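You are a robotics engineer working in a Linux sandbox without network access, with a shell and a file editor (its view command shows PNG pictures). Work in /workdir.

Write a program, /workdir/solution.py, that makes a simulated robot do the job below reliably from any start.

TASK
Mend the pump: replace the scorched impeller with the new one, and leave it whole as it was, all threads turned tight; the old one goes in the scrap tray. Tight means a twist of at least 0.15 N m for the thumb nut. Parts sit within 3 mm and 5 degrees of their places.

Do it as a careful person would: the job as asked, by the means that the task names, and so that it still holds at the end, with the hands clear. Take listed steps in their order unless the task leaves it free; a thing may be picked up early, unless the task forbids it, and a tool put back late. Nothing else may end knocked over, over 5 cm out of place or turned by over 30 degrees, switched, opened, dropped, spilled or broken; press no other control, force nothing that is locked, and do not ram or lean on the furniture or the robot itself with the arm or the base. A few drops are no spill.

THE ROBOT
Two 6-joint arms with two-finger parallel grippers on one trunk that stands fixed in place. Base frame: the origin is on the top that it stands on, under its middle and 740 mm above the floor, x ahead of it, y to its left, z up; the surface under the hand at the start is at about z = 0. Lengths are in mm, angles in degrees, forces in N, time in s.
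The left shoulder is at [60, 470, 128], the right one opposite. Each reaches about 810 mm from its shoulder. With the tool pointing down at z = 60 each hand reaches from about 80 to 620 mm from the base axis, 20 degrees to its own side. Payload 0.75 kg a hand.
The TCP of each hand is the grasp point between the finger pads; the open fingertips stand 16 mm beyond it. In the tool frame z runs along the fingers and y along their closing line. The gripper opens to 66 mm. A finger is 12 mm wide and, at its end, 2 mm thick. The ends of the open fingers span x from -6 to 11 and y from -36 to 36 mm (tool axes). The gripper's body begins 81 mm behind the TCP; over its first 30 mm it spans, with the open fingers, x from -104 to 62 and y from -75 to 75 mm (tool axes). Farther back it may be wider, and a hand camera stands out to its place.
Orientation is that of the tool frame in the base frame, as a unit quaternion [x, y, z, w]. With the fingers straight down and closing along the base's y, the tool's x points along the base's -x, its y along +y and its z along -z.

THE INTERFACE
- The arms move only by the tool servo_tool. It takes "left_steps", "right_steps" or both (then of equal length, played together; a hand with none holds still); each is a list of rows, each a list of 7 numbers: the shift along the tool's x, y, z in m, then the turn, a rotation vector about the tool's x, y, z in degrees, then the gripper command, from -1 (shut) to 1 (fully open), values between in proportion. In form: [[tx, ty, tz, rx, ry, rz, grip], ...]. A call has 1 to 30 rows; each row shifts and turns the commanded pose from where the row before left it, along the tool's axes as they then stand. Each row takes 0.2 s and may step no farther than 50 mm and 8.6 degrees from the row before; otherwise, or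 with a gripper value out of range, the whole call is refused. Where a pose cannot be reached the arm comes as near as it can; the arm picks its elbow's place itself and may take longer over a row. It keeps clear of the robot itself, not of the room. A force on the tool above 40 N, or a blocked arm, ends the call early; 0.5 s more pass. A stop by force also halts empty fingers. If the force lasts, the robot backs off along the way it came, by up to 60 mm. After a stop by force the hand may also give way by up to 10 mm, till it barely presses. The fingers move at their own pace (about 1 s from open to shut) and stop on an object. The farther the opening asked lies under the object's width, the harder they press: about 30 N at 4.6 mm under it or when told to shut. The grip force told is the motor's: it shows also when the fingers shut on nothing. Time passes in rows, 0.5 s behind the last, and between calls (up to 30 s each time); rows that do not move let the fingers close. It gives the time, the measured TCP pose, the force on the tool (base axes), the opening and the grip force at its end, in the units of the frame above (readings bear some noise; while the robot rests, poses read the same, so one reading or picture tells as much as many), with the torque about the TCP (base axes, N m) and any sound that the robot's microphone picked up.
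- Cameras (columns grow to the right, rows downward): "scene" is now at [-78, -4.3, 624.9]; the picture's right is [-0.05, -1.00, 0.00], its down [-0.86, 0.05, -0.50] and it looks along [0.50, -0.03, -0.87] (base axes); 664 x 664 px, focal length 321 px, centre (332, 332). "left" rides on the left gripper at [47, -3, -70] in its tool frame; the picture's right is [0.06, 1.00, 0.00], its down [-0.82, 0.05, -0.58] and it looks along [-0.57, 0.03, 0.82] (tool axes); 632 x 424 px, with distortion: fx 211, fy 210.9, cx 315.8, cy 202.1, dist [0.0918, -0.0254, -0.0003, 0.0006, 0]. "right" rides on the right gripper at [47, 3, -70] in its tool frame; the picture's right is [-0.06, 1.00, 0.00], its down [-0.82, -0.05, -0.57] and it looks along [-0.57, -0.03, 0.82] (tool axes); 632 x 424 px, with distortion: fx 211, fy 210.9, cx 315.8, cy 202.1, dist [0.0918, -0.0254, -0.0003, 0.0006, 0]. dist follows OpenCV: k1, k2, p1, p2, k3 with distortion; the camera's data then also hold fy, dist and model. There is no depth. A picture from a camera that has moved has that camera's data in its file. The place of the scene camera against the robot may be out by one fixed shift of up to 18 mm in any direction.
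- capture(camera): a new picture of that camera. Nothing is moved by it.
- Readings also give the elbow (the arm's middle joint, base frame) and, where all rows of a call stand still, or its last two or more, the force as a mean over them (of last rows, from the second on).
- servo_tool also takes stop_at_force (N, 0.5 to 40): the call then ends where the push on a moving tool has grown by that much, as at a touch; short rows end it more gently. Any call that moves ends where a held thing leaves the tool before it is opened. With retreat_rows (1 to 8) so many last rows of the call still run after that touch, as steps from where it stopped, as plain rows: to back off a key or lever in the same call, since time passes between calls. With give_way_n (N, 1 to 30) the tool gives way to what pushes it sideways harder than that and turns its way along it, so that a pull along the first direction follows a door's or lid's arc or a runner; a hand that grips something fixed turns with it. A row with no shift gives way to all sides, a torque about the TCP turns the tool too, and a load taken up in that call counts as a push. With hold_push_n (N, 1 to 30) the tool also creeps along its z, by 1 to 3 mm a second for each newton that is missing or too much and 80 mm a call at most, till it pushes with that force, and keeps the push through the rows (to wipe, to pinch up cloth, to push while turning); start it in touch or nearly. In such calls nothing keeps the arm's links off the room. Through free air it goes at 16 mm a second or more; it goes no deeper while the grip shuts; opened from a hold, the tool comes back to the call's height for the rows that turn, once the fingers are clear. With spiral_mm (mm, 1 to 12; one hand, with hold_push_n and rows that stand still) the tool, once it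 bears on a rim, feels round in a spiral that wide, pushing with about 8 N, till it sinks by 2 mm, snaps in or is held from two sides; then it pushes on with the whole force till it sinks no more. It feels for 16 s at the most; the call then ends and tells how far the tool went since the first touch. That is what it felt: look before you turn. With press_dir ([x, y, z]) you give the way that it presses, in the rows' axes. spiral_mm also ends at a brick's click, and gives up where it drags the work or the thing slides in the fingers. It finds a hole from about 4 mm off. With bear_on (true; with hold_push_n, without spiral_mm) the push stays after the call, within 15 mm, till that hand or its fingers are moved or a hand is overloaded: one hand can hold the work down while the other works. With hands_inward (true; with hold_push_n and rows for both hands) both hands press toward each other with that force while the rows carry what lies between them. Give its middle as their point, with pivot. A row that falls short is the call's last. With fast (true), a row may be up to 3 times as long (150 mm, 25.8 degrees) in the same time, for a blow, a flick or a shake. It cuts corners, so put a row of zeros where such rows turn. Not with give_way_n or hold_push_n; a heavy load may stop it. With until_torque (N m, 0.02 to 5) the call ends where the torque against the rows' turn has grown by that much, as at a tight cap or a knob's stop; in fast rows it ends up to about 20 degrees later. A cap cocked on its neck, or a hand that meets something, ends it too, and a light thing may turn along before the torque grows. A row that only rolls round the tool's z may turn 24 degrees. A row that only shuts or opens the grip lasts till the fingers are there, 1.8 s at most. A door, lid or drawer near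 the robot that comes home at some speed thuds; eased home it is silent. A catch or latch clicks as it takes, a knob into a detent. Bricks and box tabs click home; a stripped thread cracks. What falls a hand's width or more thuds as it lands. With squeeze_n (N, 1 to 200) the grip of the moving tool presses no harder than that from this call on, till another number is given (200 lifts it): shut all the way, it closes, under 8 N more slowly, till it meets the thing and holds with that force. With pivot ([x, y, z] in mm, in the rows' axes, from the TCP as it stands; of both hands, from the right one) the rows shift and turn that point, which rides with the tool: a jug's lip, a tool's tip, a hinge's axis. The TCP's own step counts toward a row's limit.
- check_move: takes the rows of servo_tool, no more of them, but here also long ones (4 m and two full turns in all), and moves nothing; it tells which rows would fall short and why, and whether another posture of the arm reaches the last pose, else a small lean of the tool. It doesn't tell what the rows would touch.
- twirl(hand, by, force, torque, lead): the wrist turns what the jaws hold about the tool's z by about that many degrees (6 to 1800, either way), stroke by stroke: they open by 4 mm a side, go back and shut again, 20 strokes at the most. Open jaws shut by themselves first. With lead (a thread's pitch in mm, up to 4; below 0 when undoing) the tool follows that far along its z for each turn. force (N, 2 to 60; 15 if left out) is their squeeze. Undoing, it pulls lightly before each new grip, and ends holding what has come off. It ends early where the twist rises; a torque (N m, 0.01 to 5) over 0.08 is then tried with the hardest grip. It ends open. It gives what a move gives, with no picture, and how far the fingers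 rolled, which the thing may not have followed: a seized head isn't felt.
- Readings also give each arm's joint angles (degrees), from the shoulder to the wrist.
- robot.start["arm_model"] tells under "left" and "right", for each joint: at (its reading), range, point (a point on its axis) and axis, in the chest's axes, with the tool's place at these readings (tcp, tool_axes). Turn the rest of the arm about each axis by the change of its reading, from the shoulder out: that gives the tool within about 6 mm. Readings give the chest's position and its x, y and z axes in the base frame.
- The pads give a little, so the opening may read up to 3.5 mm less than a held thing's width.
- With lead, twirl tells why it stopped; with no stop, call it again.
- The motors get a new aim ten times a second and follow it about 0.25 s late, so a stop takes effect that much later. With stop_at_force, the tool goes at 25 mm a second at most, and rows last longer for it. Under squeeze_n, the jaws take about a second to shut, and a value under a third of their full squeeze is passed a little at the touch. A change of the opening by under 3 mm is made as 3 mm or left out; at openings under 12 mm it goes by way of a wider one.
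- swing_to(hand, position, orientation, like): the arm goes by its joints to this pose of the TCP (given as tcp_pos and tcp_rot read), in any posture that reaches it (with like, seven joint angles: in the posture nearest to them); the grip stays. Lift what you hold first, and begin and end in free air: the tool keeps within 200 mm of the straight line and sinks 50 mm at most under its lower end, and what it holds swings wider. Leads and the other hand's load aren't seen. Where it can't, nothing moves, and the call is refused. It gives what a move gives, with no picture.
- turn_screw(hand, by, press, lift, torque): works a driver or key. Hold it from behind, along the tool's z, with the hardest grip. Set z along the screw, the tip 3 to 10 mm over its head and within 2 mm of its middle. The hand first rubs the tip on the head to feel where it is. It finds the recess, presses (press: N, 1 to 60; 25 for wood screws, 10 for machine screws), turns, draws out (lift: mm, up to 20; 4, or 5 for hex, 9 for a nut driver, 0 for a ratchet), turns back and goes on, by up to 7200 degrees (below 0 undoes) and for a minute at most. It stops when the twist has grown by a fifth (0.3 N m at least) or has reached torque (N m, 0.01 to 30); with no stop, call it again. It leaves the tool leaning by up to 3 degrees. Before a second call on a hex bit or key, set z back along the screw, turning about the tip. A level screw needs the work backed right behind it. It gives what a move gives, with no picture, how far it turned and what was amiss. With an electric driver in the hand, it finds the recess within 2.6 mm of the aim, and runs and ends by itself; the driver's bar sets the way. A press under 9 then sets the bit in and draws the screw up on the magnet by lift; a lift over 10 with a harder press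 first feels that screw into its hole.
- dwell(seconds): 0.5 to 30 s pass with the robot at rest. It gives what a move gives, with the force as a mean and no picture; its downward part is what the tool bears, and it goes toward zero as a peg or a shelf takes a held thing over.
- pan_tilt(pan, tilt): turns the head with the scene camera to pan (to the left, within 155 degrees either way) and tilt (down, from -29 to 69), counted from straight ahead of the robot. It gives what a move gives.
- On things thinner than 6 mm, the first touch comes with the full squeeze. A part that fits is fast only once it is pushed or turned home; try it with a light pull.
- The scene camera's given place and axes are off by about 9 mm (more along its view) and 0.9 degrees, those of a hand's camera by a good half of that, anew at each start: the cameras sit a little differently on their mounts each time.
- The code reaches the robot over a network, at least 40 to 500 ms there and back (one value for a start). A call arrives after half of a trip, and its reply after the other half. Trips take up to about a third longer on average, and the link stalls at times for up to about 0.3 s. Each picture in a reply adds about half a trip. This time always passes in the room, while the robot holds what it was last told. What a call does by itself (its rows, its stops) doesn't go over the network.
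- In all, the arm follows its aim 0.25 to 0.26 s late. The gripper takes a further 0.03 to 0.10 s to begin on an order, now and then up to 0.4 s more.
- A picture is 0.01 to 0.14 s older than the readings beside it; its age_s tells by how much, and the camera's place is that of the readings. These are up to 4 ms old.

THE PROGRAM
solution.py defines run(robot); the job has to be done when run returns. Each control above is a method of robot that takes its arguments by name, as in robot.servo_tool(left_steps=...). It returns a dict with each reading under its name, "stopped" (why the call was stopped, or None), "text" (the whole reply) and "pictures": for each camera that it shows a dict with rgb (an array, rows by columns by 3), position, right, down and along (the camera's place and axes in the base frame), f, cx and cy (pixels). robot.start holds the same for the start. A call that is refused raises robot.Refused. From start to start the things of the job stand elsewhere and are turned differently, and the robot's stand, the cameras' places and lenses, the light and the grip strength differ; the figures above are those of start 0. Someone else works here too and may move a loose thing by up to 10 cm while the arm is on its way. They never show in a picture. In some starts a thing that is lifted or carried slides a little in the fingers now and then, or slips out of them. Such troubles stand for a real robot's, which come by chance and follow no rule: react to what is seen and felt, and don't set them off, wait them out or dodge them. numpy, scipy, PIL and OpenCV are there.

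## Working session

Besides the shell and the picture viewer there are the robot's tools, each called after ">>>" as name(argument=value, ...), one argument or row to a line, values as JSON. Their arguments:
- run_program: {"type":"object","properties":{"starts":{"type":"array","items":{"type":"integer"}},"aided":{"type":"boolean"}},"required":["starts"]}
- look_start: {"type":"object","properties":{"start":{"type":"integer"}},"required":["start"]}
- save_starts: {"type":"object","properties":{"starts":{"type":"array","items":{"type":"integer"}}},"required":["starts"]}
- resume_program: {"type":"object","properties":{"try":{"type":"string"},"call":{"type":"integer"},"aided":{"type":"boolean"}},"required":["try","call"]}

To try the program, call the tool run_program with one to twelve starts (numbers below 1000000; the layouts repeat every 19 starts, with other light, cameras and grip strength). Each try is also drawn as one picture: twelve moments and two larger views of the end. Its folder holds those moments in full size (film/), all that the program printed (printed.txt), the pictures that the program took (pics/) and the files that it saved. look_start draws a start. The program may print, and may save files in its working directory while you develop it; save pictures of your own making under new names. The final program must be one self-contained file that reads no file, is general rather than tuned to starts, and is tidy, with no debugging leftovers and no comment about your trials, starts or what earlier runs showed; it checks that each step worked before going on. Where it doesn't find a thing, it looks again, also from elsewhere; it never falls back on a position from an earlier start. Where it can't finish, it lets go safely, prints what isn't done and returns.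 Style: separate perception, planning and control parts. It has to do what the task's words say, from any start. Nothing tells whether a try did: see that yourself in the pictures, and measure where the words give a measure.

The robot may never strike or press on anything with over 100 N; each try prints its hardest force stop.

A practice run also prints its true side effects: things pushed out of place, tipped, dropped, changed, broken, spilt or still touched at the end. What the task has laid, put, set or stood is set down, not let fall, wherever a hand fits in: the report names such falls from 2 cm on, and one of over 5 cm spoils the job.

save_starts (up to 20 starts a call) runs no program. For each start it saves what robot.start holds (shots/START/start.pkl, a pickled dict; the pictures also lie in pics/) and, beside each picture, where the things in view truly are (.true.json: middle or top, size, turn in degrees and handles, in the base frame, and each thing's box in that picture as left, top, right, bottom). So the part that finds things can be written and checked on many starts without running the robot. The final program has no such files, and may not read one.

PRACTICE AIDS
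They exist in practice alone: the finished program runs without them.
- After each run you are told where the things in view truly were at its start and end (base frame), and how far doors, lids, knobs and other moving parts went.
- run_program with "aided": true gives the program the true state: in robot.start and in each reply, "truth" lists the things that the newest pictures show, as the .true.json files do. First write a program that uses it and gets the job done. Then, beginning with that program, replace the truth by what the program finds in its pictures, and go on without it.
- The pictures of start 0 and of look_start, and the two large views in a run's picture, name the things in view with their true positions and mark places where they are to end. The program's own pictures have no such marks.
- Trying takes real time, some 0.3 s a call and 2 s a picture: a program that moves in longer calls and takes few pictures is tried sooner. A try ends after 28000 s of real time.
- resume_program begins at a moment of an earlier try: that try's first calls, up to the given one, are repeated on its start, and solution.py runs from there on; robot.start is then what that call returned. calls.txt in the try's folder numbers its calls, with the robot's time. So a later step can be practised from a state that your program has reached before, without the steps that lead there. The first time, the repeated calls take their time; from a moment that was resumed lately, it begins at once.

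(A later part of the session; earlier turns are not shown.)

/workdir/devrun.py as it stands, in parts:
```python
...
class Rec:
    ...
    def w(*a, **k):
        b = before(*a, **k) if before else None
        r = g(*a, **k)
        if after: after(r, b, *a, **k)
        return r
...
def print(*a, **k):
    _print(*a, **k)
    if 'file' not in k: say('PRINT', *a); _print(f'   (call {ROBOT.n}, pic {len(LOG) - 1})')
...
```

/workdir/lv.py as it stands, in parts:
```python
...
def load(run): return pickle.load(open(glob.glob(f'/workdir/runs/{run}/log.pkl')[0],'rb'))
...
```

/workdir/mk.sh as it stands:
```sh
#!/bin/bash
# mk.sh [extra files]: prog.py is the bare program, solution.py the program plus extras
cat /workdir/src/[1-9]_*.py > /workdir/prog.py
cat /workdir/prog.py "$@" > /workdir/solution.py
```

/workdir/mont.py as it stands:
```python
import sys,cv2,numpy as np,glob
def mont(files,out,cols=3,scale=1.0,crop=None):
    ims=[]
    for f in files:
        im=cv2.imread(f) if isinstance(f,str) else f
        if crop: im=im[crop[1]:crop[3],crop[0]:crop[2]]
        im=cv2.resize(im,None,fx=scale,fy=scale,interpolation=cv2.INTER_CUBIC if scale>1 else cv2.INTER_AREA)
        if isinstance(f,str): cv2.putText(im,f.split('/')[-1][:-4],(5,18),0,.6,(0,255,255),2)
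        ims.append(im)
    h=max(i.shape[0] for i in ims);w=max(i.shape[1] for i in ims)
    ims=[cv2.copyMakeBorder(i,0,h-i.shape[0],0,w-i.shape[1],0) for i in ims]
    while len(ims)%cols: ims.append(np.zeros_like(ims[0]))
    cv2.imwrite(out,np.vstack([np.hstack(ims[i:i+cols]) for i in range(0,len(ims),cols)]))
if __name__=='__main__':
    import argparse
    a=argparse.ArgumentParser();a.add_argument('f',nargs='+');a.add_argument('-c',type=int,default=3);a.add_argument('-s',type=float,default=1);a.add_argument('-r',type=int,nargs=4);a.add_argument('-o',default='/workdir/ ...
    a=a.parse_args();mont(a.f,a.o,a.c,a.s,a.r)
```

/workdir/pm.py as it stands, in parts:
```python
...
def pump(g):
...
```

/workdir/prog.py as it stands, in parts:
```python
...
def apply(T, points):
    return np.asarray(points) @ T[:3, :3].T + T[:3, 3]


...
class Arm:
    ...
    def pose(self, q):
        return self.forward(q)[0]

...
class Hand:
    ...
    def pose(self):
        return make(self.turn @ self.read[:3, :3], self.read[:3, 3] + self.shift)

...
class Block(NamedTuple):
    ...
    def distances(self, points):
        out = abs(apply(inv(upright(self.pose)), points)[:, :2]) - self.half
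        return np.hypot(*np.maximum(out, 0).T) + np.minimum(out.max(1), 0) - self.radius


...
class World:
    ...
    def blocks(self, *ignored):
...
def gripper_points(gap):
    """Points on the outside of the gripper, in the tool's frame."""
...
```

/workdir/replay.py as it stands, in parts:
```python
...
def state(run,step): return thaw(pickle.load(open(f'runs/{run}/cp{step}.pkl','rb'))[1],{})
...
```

```bash
cd /workdir && cat tr.sh; cat devrun.py; ./tr.sh 052_start111 425 460 | cut -c1-220
```

```text
#!/bin/bash
# tr.sh RUN from to : trace lines by call number
awk -v a=$2 -v b=$3 '{n=substr($1,2)+0; if(n>=a&&n<=b) print}' /workdir/runs/$1/trace.txt | cut -c1-${4:-170}


# ---------------------------------------------------------------- dev harness
import pickle, glob, sys, time, traceback
np.set_printoptions(precision=2, suppress=True, linewidth=200)
LOG, CALLS = [], []
TRACE = open('trace.txt', 'w')
class Rec:
    def __init__(s, robot): s._r = robot; s.n = 0; s.t = 0; s.start = robot.start; s.Refused = robot.Refused; s.truth = None
    def __getattr__(s, name):
        if name.startswith('_'): raise AttributeError(name)
        def f(**k):
            r = getattr(s._r, name)(**k); s.n += 1; s.t = r.get('t', s.t)
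            CALLS.append((s.n, name, k, {a: b for a, b in r.items() if a not in ('pictures', 'truth')}))
            if name == 'capture':
                p = dict(r['pictures'][k['camera']]); p['rgb'] = cv2.imencode('.png', p['rgb'])[1]
                LOG.append(dict(n=s.n, cam=k['camera'], pic=p, truth=r.get('truth'), fits=[], where=where()))
                s.truth = r.get('truth')
            extra = [l for l in r['text'].split('\n') if l and not l.startswith(('left', 'right', 'chest', 'head', 't:'))]
            if name == 'servo_tool' and (extra or r['stopped']): say('REPLY', r['stopped'], extra)
            return r
        return f
ROBOT = None
def where():
    return '>'.join(f.name for f in traceback.extract_stack() if f.filename == where.__code__.co_filename and f.name not in ('where', 'f', 'run', 'attempt', 'w', '<lambda>', 'look', 'devmain'))
def say(*a): print(f'[{ROBOT.n} t{ROBOT.t:.0f} p{len(LOG) - 1}]', *a, file=TRACE, flush=True)
def six(T): return np.r_[T[:3, 3], np.degrees(rotvec(T[:3, :3]))]
def spy(owner, name, before=None, after=None):
    g = owner[name] if isinstance(owner, dict) else getattr(owner, name)
    static = not isinstance(owner, dict) and isinstance(owner.__dict__.get(name), staticmethod)
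    def w(*a, **k):
        b = before(*a, **k) if before else None
        r = g(*a, **k)
        if after: after(r, b, *a, **k)
        return r
    if isinstance(owner, dict): owner[name] = w
    else: setattr(owner, name, staticmethod(w) if static else w)
def logfit(kind, view, fit, name, ref=None, shape=None):
    if LOG and fit.pose is not None:
        LOG[-1]['fits'].append(dict(kind=kind, name=name, cam=view.pose.copy(), pose=fit.pose, ref=ref, share=fit.share, count=fit.count, pix=outline(view, shape, fit.pose)[1].astype(np.float32)))
    say('   ', kind, name, round(fit.share, 2), fit.count, '' if fit.pose is None else offset(ref, fit.pose) if ref is not None else six(fit.pose))
G = globals()
spy(G, 'track_pump', after=lambda r, b, v, s, p, leeway=0: logfit('pump', v, r, leeway, p, s))
spy(G, 'track_part', after=lambda r, b, v, part, p, *a, **k: logfit('track', v, r, part.name, p, part.shape))
spy(G, 'find_part', after=lambda r, b, v, part, p: logfit('find', v, r, part.name, None, part.shape))
spy(G, 'find_pump', after=lambda r, b, v, s, *a: logfit('findpump', v, r, '', None, s))
spy(G, 'colour_share', after=lambda r, b, *a: say('    colour', round(r, 2)))
spy(G, 'find_fingers', after=lambda r, b, *a: say('fingers', round(r.share, 2), six(r.pose)))
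spy(G, 'plan_parking', after=lambda r, b, *a: say('parking', None if r is None else r[:3, 3]))
def hs(h): return f'{h.side[0]} tip {apply(h.pose, [0, 0, TIP])} F{h.force} gap {h.gap}'
def lookafter(v, b, h, **k): LOG[-1].update(pose=h.pose, mount=h.mount, gap=h.gap, hold=h.hold if h.load else None, q=h.q)
spy(Hand, 'look', after=lookafter)
spy(Hand, 'settle', before=lambda h, *a, **k: ROBOT.n, after=lambda r, b, h, T, *a, **k: say('  settle', ROBOT.n - b, offset(T, h.pose), h.force))
spy(Hand, 'follow', after=lambda r, b, h, P, *a, **k: say('  follow', len(P), hs(h), 'err', offset(P[-1], h.pose)[:3], 'j', np.degrees(h.q).round()))
spy(Hand, 'push', after=lambda r, b, h, d, t=(0, 0, 0): say("  push", np.array(d), np.array(t), hs(h)))
spy(Hand, 'roll', after=lambda r, b, h, s, **k: say('  roll', len(s), s[-1], r, 'twist', h.twist, hs(h)))
spy(Repair, 'watch_nut', after=lambda r, b, *a: say('  nut height', round(r, 2)))
def load_err(s, h):
    T = [t for t in ROBOT.truth or [] if 'centre' in t]; m = [t for t in T if t['name'] == 'pump motor']; c = [t for t in T if h.load.part.name in t['name']]
    if not m or not c: return ''
    est = apply(inv(s.world.pump) @ h.load_pose, [-6.2, 0, 28.1] if h.load.part is HOUSING else [0, 0, h.load.part.height / 2])
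    true = [apply(inv(at(*m[0]['centre'][:2], 0, m[0]['yaw'] + 90)), t['centre']) + [.7, 0, 0] for t in c]
    return 'err ' + str(min((est - t for t in true), key=np.linalg.norm).round(1))
spy(Bench, 'see_pump', after=lambda r, b, s, h, *a, **k: h.load and say('  load', (inv(s.world.pump) @ h.load_pose)[:3, 3], 'tilt', round(tilt_of(h.load_pose), 1), load_err(s, h)))
for n in ('engage', 'search', 'pick_up', 'park', 'set_down', 'insert', 'press_home', 'close_in', 'draw_off', 'recover', 'leave_on_pump', 'rest'):
    spy(Repair if n in Repair.__dict__ else Bench, n, before=lambda *a, n=n, **k: say(n.upper()))
_print = print
def print(*a, **k):
    _print(*a, **k)
    if 'file' not in k: say('PRINT', *a); _print(f'   (call {ROBOT.n}, pic {len(LOG) - 1})')
CONST = {k: v for k, v in G.items() if isinstance(v, Part)}
def freeze(v, memo):
    if isinstance(v, Rec): return ('@robot',)
    if isinstance(v, Part): return ('@const', [k for k in CONST if CONST[k] is v][0])
    if isinstance(v, list): return [freeze(x, memo) for x in v]
    if type(v).__name__ in ('Repair', 'World', 'Thing', 'Hand', 'Arm'):
        if id(v) in memo: return ('@ref', id(v))
        memo.add(id(v)); return ('@obj', type(v).__name__, id(v), {k: freeze(x, memo) for k, x in v.__dict__.items()})
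    return v
def thaw(v, memo):
    if isinstance(v, list): return [thaw(x, memo) for x in v]
    if isinstance(v, tuple) and v and isinstance(v[0], str):
        if v[0] == '@robot': return ROBOT
        if v[0] == '@const': return CONST[v[1]]
        if v[0] == '@ref': return memo[v[1]]
        if v[0] == '@obj':
            o = memo[v[2]] = object.__new__(G[v[1]]); o.__dict__.update({k: thaw(x, memo) for k, x in v[3].items()}); return o
    return v
def truth_line():
    return '; '.join(f"{t['name'][-9:]} {t['centre']} y{t['yaw']} t{t['tilt']}" for t in ROBOT.truth or [] if 'centre' in t and t['name'] not in ('pump leaflet', 'pump job board'))
def run(robot):
    global ROBOT
    ROBOT = Rec(robot); first = 0; t0 = time.time()
    if RESUME:
        def miss(c):
            n = pickle.load(open(f'/workdir/runs/{c[0]}/cp{c[1]}.pkl', 'rb'))[0]
            r = [x for x in pickle.load(open(f'/workdir/runs/{c[0]}/calls.pkl', 'rb')) if x[0] == n][0]
            if r[1] != 'capture': return abs(r[3]['t'] - robot.start.get('t', 1e9))
            l = [l for l in pickle.load(open(f'/workdir/runs/{c[0]}/log.pkl', 'rb')) if l['n'] == n][0]
            p = robot.start['pictures'].get(l['cam'])
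            return np.linalg.norm(np.subtract(l['pic']['position'], p['position'])) if p else 1e9
        name, first, last, *faults = min(RESUME, key=miss) if len(RESUME) > 1 else RESUME[0]
        G['LAST'] = last; _print('RESUMING', name, first)
        if 'FAULT' in G: FAULT[0] = faults
        ROBOT.n, state = pickle.load(open(f'/workdir/runs/{name}/cp{first}.pkl', 'rb')); repair = thaw(state, {}); repair.world.__dict__.setdefault('snags', [])
        for h in repair.hands: h.arm.limits[4, 0] = np.radians(15)
    else: repair = Repair(ROBOT)
    try:
        for i, step in enumerate(repair.steps()[:LAST]):
            if i < first: continue
            pickle.dump((ROBOT.n, freeze(repair, set())), open(f'cp{i}.pkl', 'wb'))
            say('=====', i, step[0], truth_line()); _print(i, step[0], 'call', ROBOT.n, end=' | ')
            repair.attempt(*step[1:], tries=TRIES)
        pickle.dump((ROBOT.n, freeze(repair, set())), open(f'cp{i + 1}.pkl', 'wb'))
        print('DONE', ROBOT.t, round(time.time() - t0))
    except Trouble as e:
        print('GIVING UP', e); say(traceback.format_exc())
    finally:
        pickle.dump(LOG, open('log.pkl', 'wb')); pickle.dump(CALLS, open('calls.pkl', 'wb'))
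    if LEAVE: repair.leave()
[425 t882 p103] REPLY None ['stops so far: 1, the hardest at 256 N']
[426 t883 p103] REPLY None ['stops so far: 1, the hardest at 256 N']
[427 t884 p103] REPLY None ['stops so far: 1, the hardest at 256 N']
[428 t885 p103] REPLY None ['stops so far: 1, the hardest at 256 N']
[429 t886 p103] REPLY None ['stops so far: 1, the hardest at 256 N']
[430 t888 p103] REPLY None ['stops so far: 1, the hardest at 256 N']
[431 t888 p103] REPLY None ['stops so far: 1, the hardest at 256 N']
[432 t890 p103] REPLY None ['stops so far: 1, the hardest at 256 N']
[433 t891 p103] REPLY None ['stops so far: 1, the hardest at 256 N']
[433 t891 p103]   settle 10 [-0.2   0.33  0.83 -0.99 -0.25  0.31] [-0.8 -1.3  0.5]
[434 t892 p103] REPLY None ['stops so far: 1, the hardest at 256 N']
[435 t892 p104]     track new impeller 0.77 75 [ 1.1  -0.37  0.21 -0.11  1.1   0.14]
[435 t892 p104]     track new impeller 0.72 71 [ 0.22 -0.05 -0.   -0.03  0.24 -0.52]
[436 t894 p104] REPLY None ['stops so far: 1, the hardest at 256 N']
[437 t894 p104] REPLY None ['stops so far: 1, the hardest at 256 N']
[437 t894 p104]   settle 2 [-0.19 -0.22 -0.72  0.03  0.37 -0.54] [1.3 9.3 2.1]
[438 t896 p104] REPLY None ['stops so far: 1, the hardest at 256 N']
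[439 t896 p105]     track new impeller 0.67 66 [-0.82 -0.03  0.23  0.42  1.49  0.96]
[439 t896 p105]     track new impeller 0.62 61 [ 0.22 -0.25 -0.04 -0.04  0.21 -0.34]
[440 t898 p105] REPLY None ['stops so far: 1, the hardest at 256 N']
[440 t898 p105]   roll 1 (0, 0) True twist -0.01 r tip [137.93 268.05   4.81] F[0.4 4.  2.2] gap 42.6
[441 t900 p105] REPLY None ['stops so far: 1, the hardest at 256 N']
[441 t900 p105]   follow 5 r tip [138.51 265.7   19.77] F[ 0.4  0.3 -2.2] gap 42.6 err [  0.5   -2.16 -14.81] j [ 82.  60.  43.  13.  31. -18.]
[442 t900 p106]     track new impeller 0.8 71 [-1.17  0.72  0.06  1.04  1.31  0.1 ]
[442 t900 p106] PARK
[442 t900 p106] parking [226.81  62.01  11.  ]
[443 t906 p106] REPLY None ['stops so far: 1, the hardest at 256 N']
[443 t906 p106]   follow 22 r tip [217.02  67.6   70.67] F[ 1.1 -1.2 17.3] gap 42.6 err [-4.99  2.31 19.3 ] j [  57.   42.   67.   52.   76. -105.]
[444 t906 p107]     track new impeller 0.8 71 [-0.3   0.15 -0.14 -0.16 -0.12  0.25]
[444 t906 p107] SET_DOWN
[445 t909 p107] REPLY None ['stops so far: 1, the hardest at 256 N']
[445 t909 p107]   follow 8 r tip [220.16  70.59  71.12] F[ -6.7 -16.4  29.1] gap 42.6 err [-2.3   5.23 39.55] j [  56.   42.   67.   53.   75. -104.]
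[446 t910 p107] REPLY None ['stops so far: 1, the hardest at 256 N']
[446 t910 p107]   push [ 0.   0.  -2.5] [0 0 0] r tip [220.4   71.03  71.13] F[ -6.9 -16.9  31. ] gap 42.6
[447 t911 p107] REPLY None ['stops so far: 1, the hardest at 256 N']
[447 t911 p107]   push [ 0.   0.  -2.5] [0 0 0] r tip [220.8   71.36  71.33] F[ -4.1 -14.9  35. ] gap 42.6
[447 t911 p107] PRINT something lies where the new impeller is to go; trying again
[447 t911 p107] RECOVER
[448 t915 p107] REPLY None ['stops so far: 1, the hardest at 256 N']
[448 t915 p107]   follow 12 r tip [219.67  71.95 104.67] F[-0.1 -0.2 -2.8] gap 42.6 err [ -1.01   0.59 -11.78] j [  56.   40.   65.   52.   78. -101.]
[448 t915 p107] PARK
[448 t915 p107] parking [ 446.67 -342.78   11.  ]
[449 t922 p107] REPLY None ['stops so far: 1, the hardest at 256 N']
[449 t922 p107]   follow 26 r tip [ 432.89 -332.99   32.98] F[-0.1 -0.6 -1.9] gap 42.1 err [-15.81   5.16 -18.03] j [   0.    9.  135.   85.   39. -129.]
[450 t922 p108]     track new impeller 0.76 68 [-0.19 -0.74 -0.48 -0.67 -0.45  2.75]
[450 t922 p108] SET_DOWN
[451 t924 p108] REPLY None ['stops so far: 1, the hardest at 256 N']
[451 t924 p108]   follow 4 r tip [ 438.39 -325.87   24.87] F[-6.7  3.1 12.5] gap 42.1 err [-10.83  11.67  -6.77] j [   2.   11.  135.   93.   38. -135.]
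[452 t925 p108] REPLY None ['stops so far: 1, the hardest at 256 N']
[452 t925 p108]   push [ 0.   0.  -2.5] [0 0 0] r tip [ 439.86 -325.88   24.43] F[-5.3  2.5 13.2] gap 42.1
[453 t926 p108] REPLY None ['stops so far: 1, the hardest at 256 N']
[453 t926 p108]   push [ 0.   0.  -2.5] [0 0 0] r tip [ 441.47 -325.71   24.08] F[-4.4  4.2 14.6] gap 42.1
[454 t927 p108] REPLY None ['stops so far: 1, the hardest at 256 N']
[454 t927 p108]   push [ 0.   0.  -2.5] [0 0 0] r tip [ 442.88 -325.87   23.81] F[-5.3  1.2 16.1] gap 42.1
[455 t928 p108] REPLY None ['stops so far: 1, the hardest at 256 N']
[455 t928 p108]   push [ 0.   0.  -2.5] [0 0 0] r tip [ 444.32 -325.74   23.54] F[-5.2  1.8 18.1] gap 42.1
[456 t929 p108] REPLY None ['stops so far: 1, the hardest at 256 N']
[457 t930 p108] REPLY None ['stops so far: 1, the hardest at 256 N']
[457 t930 p108]   roll 1 (0, 52) True twist -0.06 r tip [ 441.28 -321.98   23.03] F[-0.1  1.2  9.6] gap 52.0
[458 t933 p108] REPLY None ['stops so far: 1, the hardest at 256 N']
[458 t933 p108]   follow 8 r tip [ 434.47 -321.77   57.86] F[ 0.2  0.  -0.8] gap 52.0 err [ -6.59   0.13 -12.6 ] j [   2.    5.  135.   87.   38. -127.]
[459 t933 p109]     track new impeller 0.64 71 [ 0.12 -0.4   0.15  0.03  0.15 -0.37]
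[459 t933 p109]     find new impeller 0.64 71 [ 435.28 -326.9     9.51    0.2     0.    149.78]
[459 t933 p109]     colour 0.98
[459 t933 p109] PICK_UP
[459 t933 p109] ENGAGE
[459 t933 p109] REST
[460 t939 p109] REPLY None ['stops so far: 1, the hardest at 256 N']
[460 t939 p109]   follow 15 r tip [ 440.63 -324.31   55.06] F[-0.5 -0.3 -2. ] gap 52.0 err [ 4.85  1.86 -3.47] j [  21.   14.  103.    0.   60. -127.]
```

```bash
cd /workdir && cat replay.py; cat t46.py; cat xinj.py; cat cfg_f.py; cat ed.py
```

```text
"""Replays the pictures of housing insertions through see_pump, compares with the truth."""
import sys,glob,pickle,lv,numpy as np
import prog
from prog import *
np.set_printoptions(precision=1,suppress=True,linewidth=190)
CONST={k:v for k,v in vars(prog).items() if isinstance(v,Part)}
def thaw(v,memo):
    if isinstance(v,list): return [thaw(x,memo) for x in v]
    if isinstance(v,tuple) and v and isinstance(v[0],str):
        if v[0]=='@robot': return None
        if v[0]=='@const': return CONST[v[1]]
        if v[0]=='@ref': return memo[v[1]]
        if v[0]=='@obj':
            o=memo[v[2]]=object.__new__(getattr(prog,v[1]));o.__dict__.update({k:thaw(x,memo) for k,x in v[3].items()});return o
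    return v
def state(run,step): return thaw(pickle.load(open(f'runs/{run}/cp{step}.pkl','rb'))[1],{})
if __name__=='__main__':
  for d in sorted(glob.glob('runs/'+sys.argv[1])):
    run=d[5:]
    if not glob.glob(d+'/cp8.pkl'): continue
    L=lv.load(run);b=state(run,7);h=b.worker;w=b.world
    idx=[i for i,l in enumerate(L) if 'fit_housing>insert' in l['where']]
    h.load=w.housing;w.housing.pose=None;E=[]
    for k,i in enumerate(idx):
        l=L[i];h.q=l['q'];h.read=h.arm.pose(h.q);h.gap=l['gap']
        if k==0: h.correct(l['pose']);h.hold=l['hold']
        def look(l=l):
            v=View(lv.pic(l));v.pose=h.pose@h.mount;v.hide_fingers(h.pose,h.gap);return v
        h.look=look
        b.see_pump(h,leeway=40 if k==0 else 0)
        t={x['name']:x for x in l['truth']};m=t.get('pump motor');hs=t['pump housing']
        if m is None: continue
        M=at(*m['centre'][:2],0,m['yaw']+90)
        true=apply(inv(M),hs['centre'])+[.7,0,0]
        est=apply(inv(w.pump)@h.load_pose,[-6.2,0,28.1])
        if est[2]-28.1>118 and est[2]-28.1<135: E.append(est-true)
    E=np.array(E);print(run,len(E),'mean',E.mean(0),'max',abs(E).max(0),flush=True)
from replay import *
import sys
for d in sorted(glob.glob('runs/045_*')+glob.glob('runs/036_*')+glob.glob('runs/03[0-2]_*')):
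    run=d[5:]
    if not glob.glob(d+'/cp6.pkl'): continue
    try: b=state(run,6)
    except Exception as e: print(run,e);continue
    w=b.world;th=w.new;h=b.worker;w.snags=[]
    for x in b.hands: x.arm.limits[4,0]=np.radians(15)
    L=lv.load(run);fs=[(l,f) for l in L if 'fit_new_impeller>fetch>pick_up>spot' in l['where'] for f in l['fits'] if f['kind']=='find']
    if not fs: continue
    l,f=fs[0];th.pose=P=f['pose']
    if w.inset(P[:3,3])>45 and w.from_clutter(P[:3,3])>45: continue
    fails=open(d+'/trace.txt').read().count('get round the new')
    g=plan_grip(h,w,th)
    print(run,'lay',int(run.split('start')[1])%19,'fails',fails,'pos',P[:3,3],'tilt %.0f'%tilt_of(P),'inset %.0f'%w.inset(P[:3,3]),'->',None if g is None else ('hub' if by_hub(th.part,g) else "skew %.0f"%skew_of(g)),"room %.0f"%grip_room(w,th,g))
    for yaw in (0,90):
        tips=apply(P@tool_at(1.5,yaw),fingertips(52))
        print('      z',tips[:,2],'inset',w.inset(tips),'clut',w.from_clutter(tips),'snag %.0f'%snag_cost(w,tips))
# ---- fault injection: each process takes the next job of the list
import os
def take_ticket():
    for i in range(100):
        try: os.close(os.open(f'/workdir/inj/{i}', os.O_CREAT | os.O_EXCL)); return i
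        except FileExistsError: pass
STEP = [0]
_attempt = Repair.attempt
def attempt(self, step, *a, **k):
    STEP[0] = [i for i, s in enumerate(self.steps()) if s[1] == step and (len(s) < 3 or s[2] is a[0])][0]
    if FAULT[0] is None: FAULT[0] = list(FAULTS[take_ticket() % len(FAULTS)]); _print('FAULT', FAULT[0])
    for f in list(FAULT[0]):
        if f[0] == 'belief' and f[1] == STEP[0]:
            FAULT[0].remove(f); w = self.world; say('INJECT', f)
            if f[2] == 'pump': w.pump = shifted(w.pump, [*f[3], 0])
            else: t = w.nuts[int(f[2])] if f[2] in '012' else getattr(w, f[2]); t.pose = shifted(t.pose, [*f[3], 0])
    return _attempt(self, step, *a, **k)
Repair.attempt = attempt
FAULT = [None]
_travel = Bench.travel
def travel(self, hand, goal, *ignored):
    for f in FAULT[0] or []:
        if f[0] == 'drop' and f[1] == STEP[0] and hand.load:
            FAULT[0].remove(f); way = plan_way(hand, goal, self.world.blocks(hand.load, *ignored))
            hand.follow(way[:max(1, int(len(way) * f[2]))]); say('INJECT', f, hand.load_pose[:3, 3])
            self_gap = hand.gap; load, hand.load = hand.load, None; hand.grip(self_gap + 5); hand.load = load; hand.grip(0)
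    return _travel(self, hand, goal, *ignored)
Bench.travel = travel
FAULTS = [[('drop', 1, .6)], [('drop', 4, .7)], [('drop', 5, .5)], [('drop', 6, .5)], [('drop', 7, .5)], [('drop', 8, .6)], [('drop', 9, .4)],
          [('drop', 2, .4)], [('drop', 4, .4)], [('drop', 6, .8)], [('drop', 7, .8)], [('drop', 3, .8), ('drop', 5, .7)]]
def sub(path, old, new):
    path='/workdir/src/'+path
    s=open(path).read()
    assert s.count(old)==1, (path, old, s.count(old))
    open(path,'w').write(s.replace(old,new))
def block(path, first, after, new):
    path='/workdir/src/'+path
    s=open(path).read()
    assert s.count(first)==1, (path, first, s.count(first))
    a=s.index(first); b=s.index(after,a+1) if after else len(s)
    open(path,'w').write(s[:a]+new+s[b:])
```

```bash
cd /workdir && ./mk.sh && cat > t47.py <<'E'
from replay import *
b=state('052_start111',6);w=b.world;w.snags=[]
L=lv.load('052_start111');l=L[107]
print(l['where']);T=l['pose'];print('tool z',T[:3,2],'pos',T[:3,3],'pump',w.pump[:3,3])
P=apply(T,gripper_points(52))
for bl in w.blocks(w.new):
    d=np.maximum(bl.distances(P),P[:,2]-bl.top);i=d.argmin();print(bl.pose[:3,3],bl.top,round(d[i]),gripper_points(52)[i],P[i])
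for t in l['truth']: print(t)
E
python t47.py; python lv.py 052_start111 107 -s 2 -n; cp runs/052_start111/film/*06* v/b.png 2>/dev/null; ls runs/052_start111/film
```

```text
fit_new_impeller>fetch>park>see_load
tool z [-0.7  0.4 -0.6] pos [227.5  60.6  80.5] pump [282.4 -80.8   0. ]
[282.4 -80.8   0. ] 25 44 [13.5 34.9  0. ] [215.5  27.   69.3]
[ 283.  -110.8    0. ] 58 51 [ 25.  77. -80.] [250.7 -47.2 108.9]
[282.4 -80.8   0. ] 89 19 [ 28.  53. -80.] [265.4 -28.1 106.9]
[330.3 -79.8   0. ] 123.0 47 [  43.5   11.6 -200. ] [374.5 -51.2 169.5]
[261.2 -37.7   0. ] 123.0 -5 [ 25.   61.6 -80. ] [259.2 -34.3 109.1]
[ 263.  -124.7    0. ] 123.0 69 [ 25.  77. -80.] [250.7 -47.2 108.9]
[429.2 -53.4  10.3] 24.34777283071258 125 [ 62. -10. -72.] [312.5  17.1  76.4]
[ 406.2 -303.2   10.6] 24.72886860688903 232 [  31.8   31.8 -200. ] [357.4 -64.3 178.3]
[ 396.6 -372.6   10.4] 24.569664201199686 299 [  11.6   43.5 -200. ] [340.4 -67.4 194. ]
[ 411.2 -183.1   10.7] 67.15755569437795 116 [  31.8   31.8 -200. ] [357.4 -64.3 178.3]
[ 411.2 -183.1   10.7] 38.15755569437795 131 [  43.5   11.6 -200. ] [374.5 -51.2 169.5]
[ 368.  -157.9   11.1] 35.15755569437795 134 [  43.5   11.6 -200. ] [374.5 -51.2 169.5]
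[ 278.8 -297.3   14.6] 31.607447503764263 216 [  11.6   43.5 -200. ] [340.4 -67.4 194. ]
[ 278.1 -238.5   11.1] 39.12866806402515 169 [  11.6   43.5 -200. ] [340.4 -67.4 194. ]
[ 280.7 -354.5   11.1] 39.12866806402515 284 [  11.6   43.5 -200. ] [340.4 -67.4 194. ]
[ 233.4 -297.5   11.1] 39.12866806402515 191 [ 25.  77. -80.] [250.7 -47.2 108.9]
[ 325.4 -295.5   11.1] 39.12866806402515 169 [  11.6   43.5 -200. ] [340.4 -67.4 194. ]
{'name': 'pump housing', 'centre': [406.0, -178.0, 39.0], 'size': [101.0, 123.0, 56.0], 'yaw': -121.0, 'tilt': 0, 'foot_top_z': [11.0, 67.0]}
{'name': 'new impeller', 'centre': [224.0, 67.0, 76.0], 'size': [44.0, 44.0, 17.0], 'yaw': -124.0, 'tilt': 3, 'foot_top_z': [66.0, 86.0]}
{'name': 'thumb nut', 'centre': [427.0, -53.0, 18.0], 'size': [23.0, 22.0, 14.0], 'yaw': -39.0, 'tilt': 0, 'foot_top_z': [11.0, 25.0]}
{'name': 'thumb nut', 'centre': [454.0, -368.0, 18.0], 'size': [23.0, 22.0, 14.0], 'yaw': -35.0, 'tilt': 0, 'foot_top_z': [11.0, 25.0]}
{'name': 'thumb nut', 'centre': [397.0, -371.0, 18.0], 'size': [23.0, 22.0, 14.0], 'yaw': 158.0, 'tilt': 0, 'foot_top_z': [11.0, 25.0]}
{'name': 'scorched impeller', 'centre': [277.0, -295.0, 24.0], 'size': [44.0, 44.0, 17.0], 'yaw': -90.0, 'tilt': 0, 'foot_top_z': [15.0, 32.0]}
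{'name': 'pump scrap', 'top': [281.0, -295.0, 15.0], 'size': [114.0, 89.0], 'yaw': -90.0}
{'name': 'pump motor', 'centre': [279.0, -82.0, 67.0], 'size': [140.0, 112.0, 112.0], 'yaw': -90.0, 'tilt': 0, 'foot_top_z': [11.0, 123.0]}
{'name': 'pump job board', 'centre': [341.0, -80.0, 17.0], 'size': [740.0, 320.0, 33.0], 'yaw': -90.0, 'tilt': 0, 'foot_top_z': [0.0, 33.0]}
{'name': 'scrap tray', 'centre': [281.0, -295.0, 25.0], 'size': [120.0, 95.0, 28.0], 'yaw': -90.0, 'tilt': 0, 'foot_top_z': [11.0, 39.0]}
00_0s.png
01_44s.png
02_103s.png
03_199s.png
04_316s.png
05_494s.png
06_695s.png
07_804s.png
08_978s.png
09_1276s.png
10_1527s.png
11_1786s.png
```

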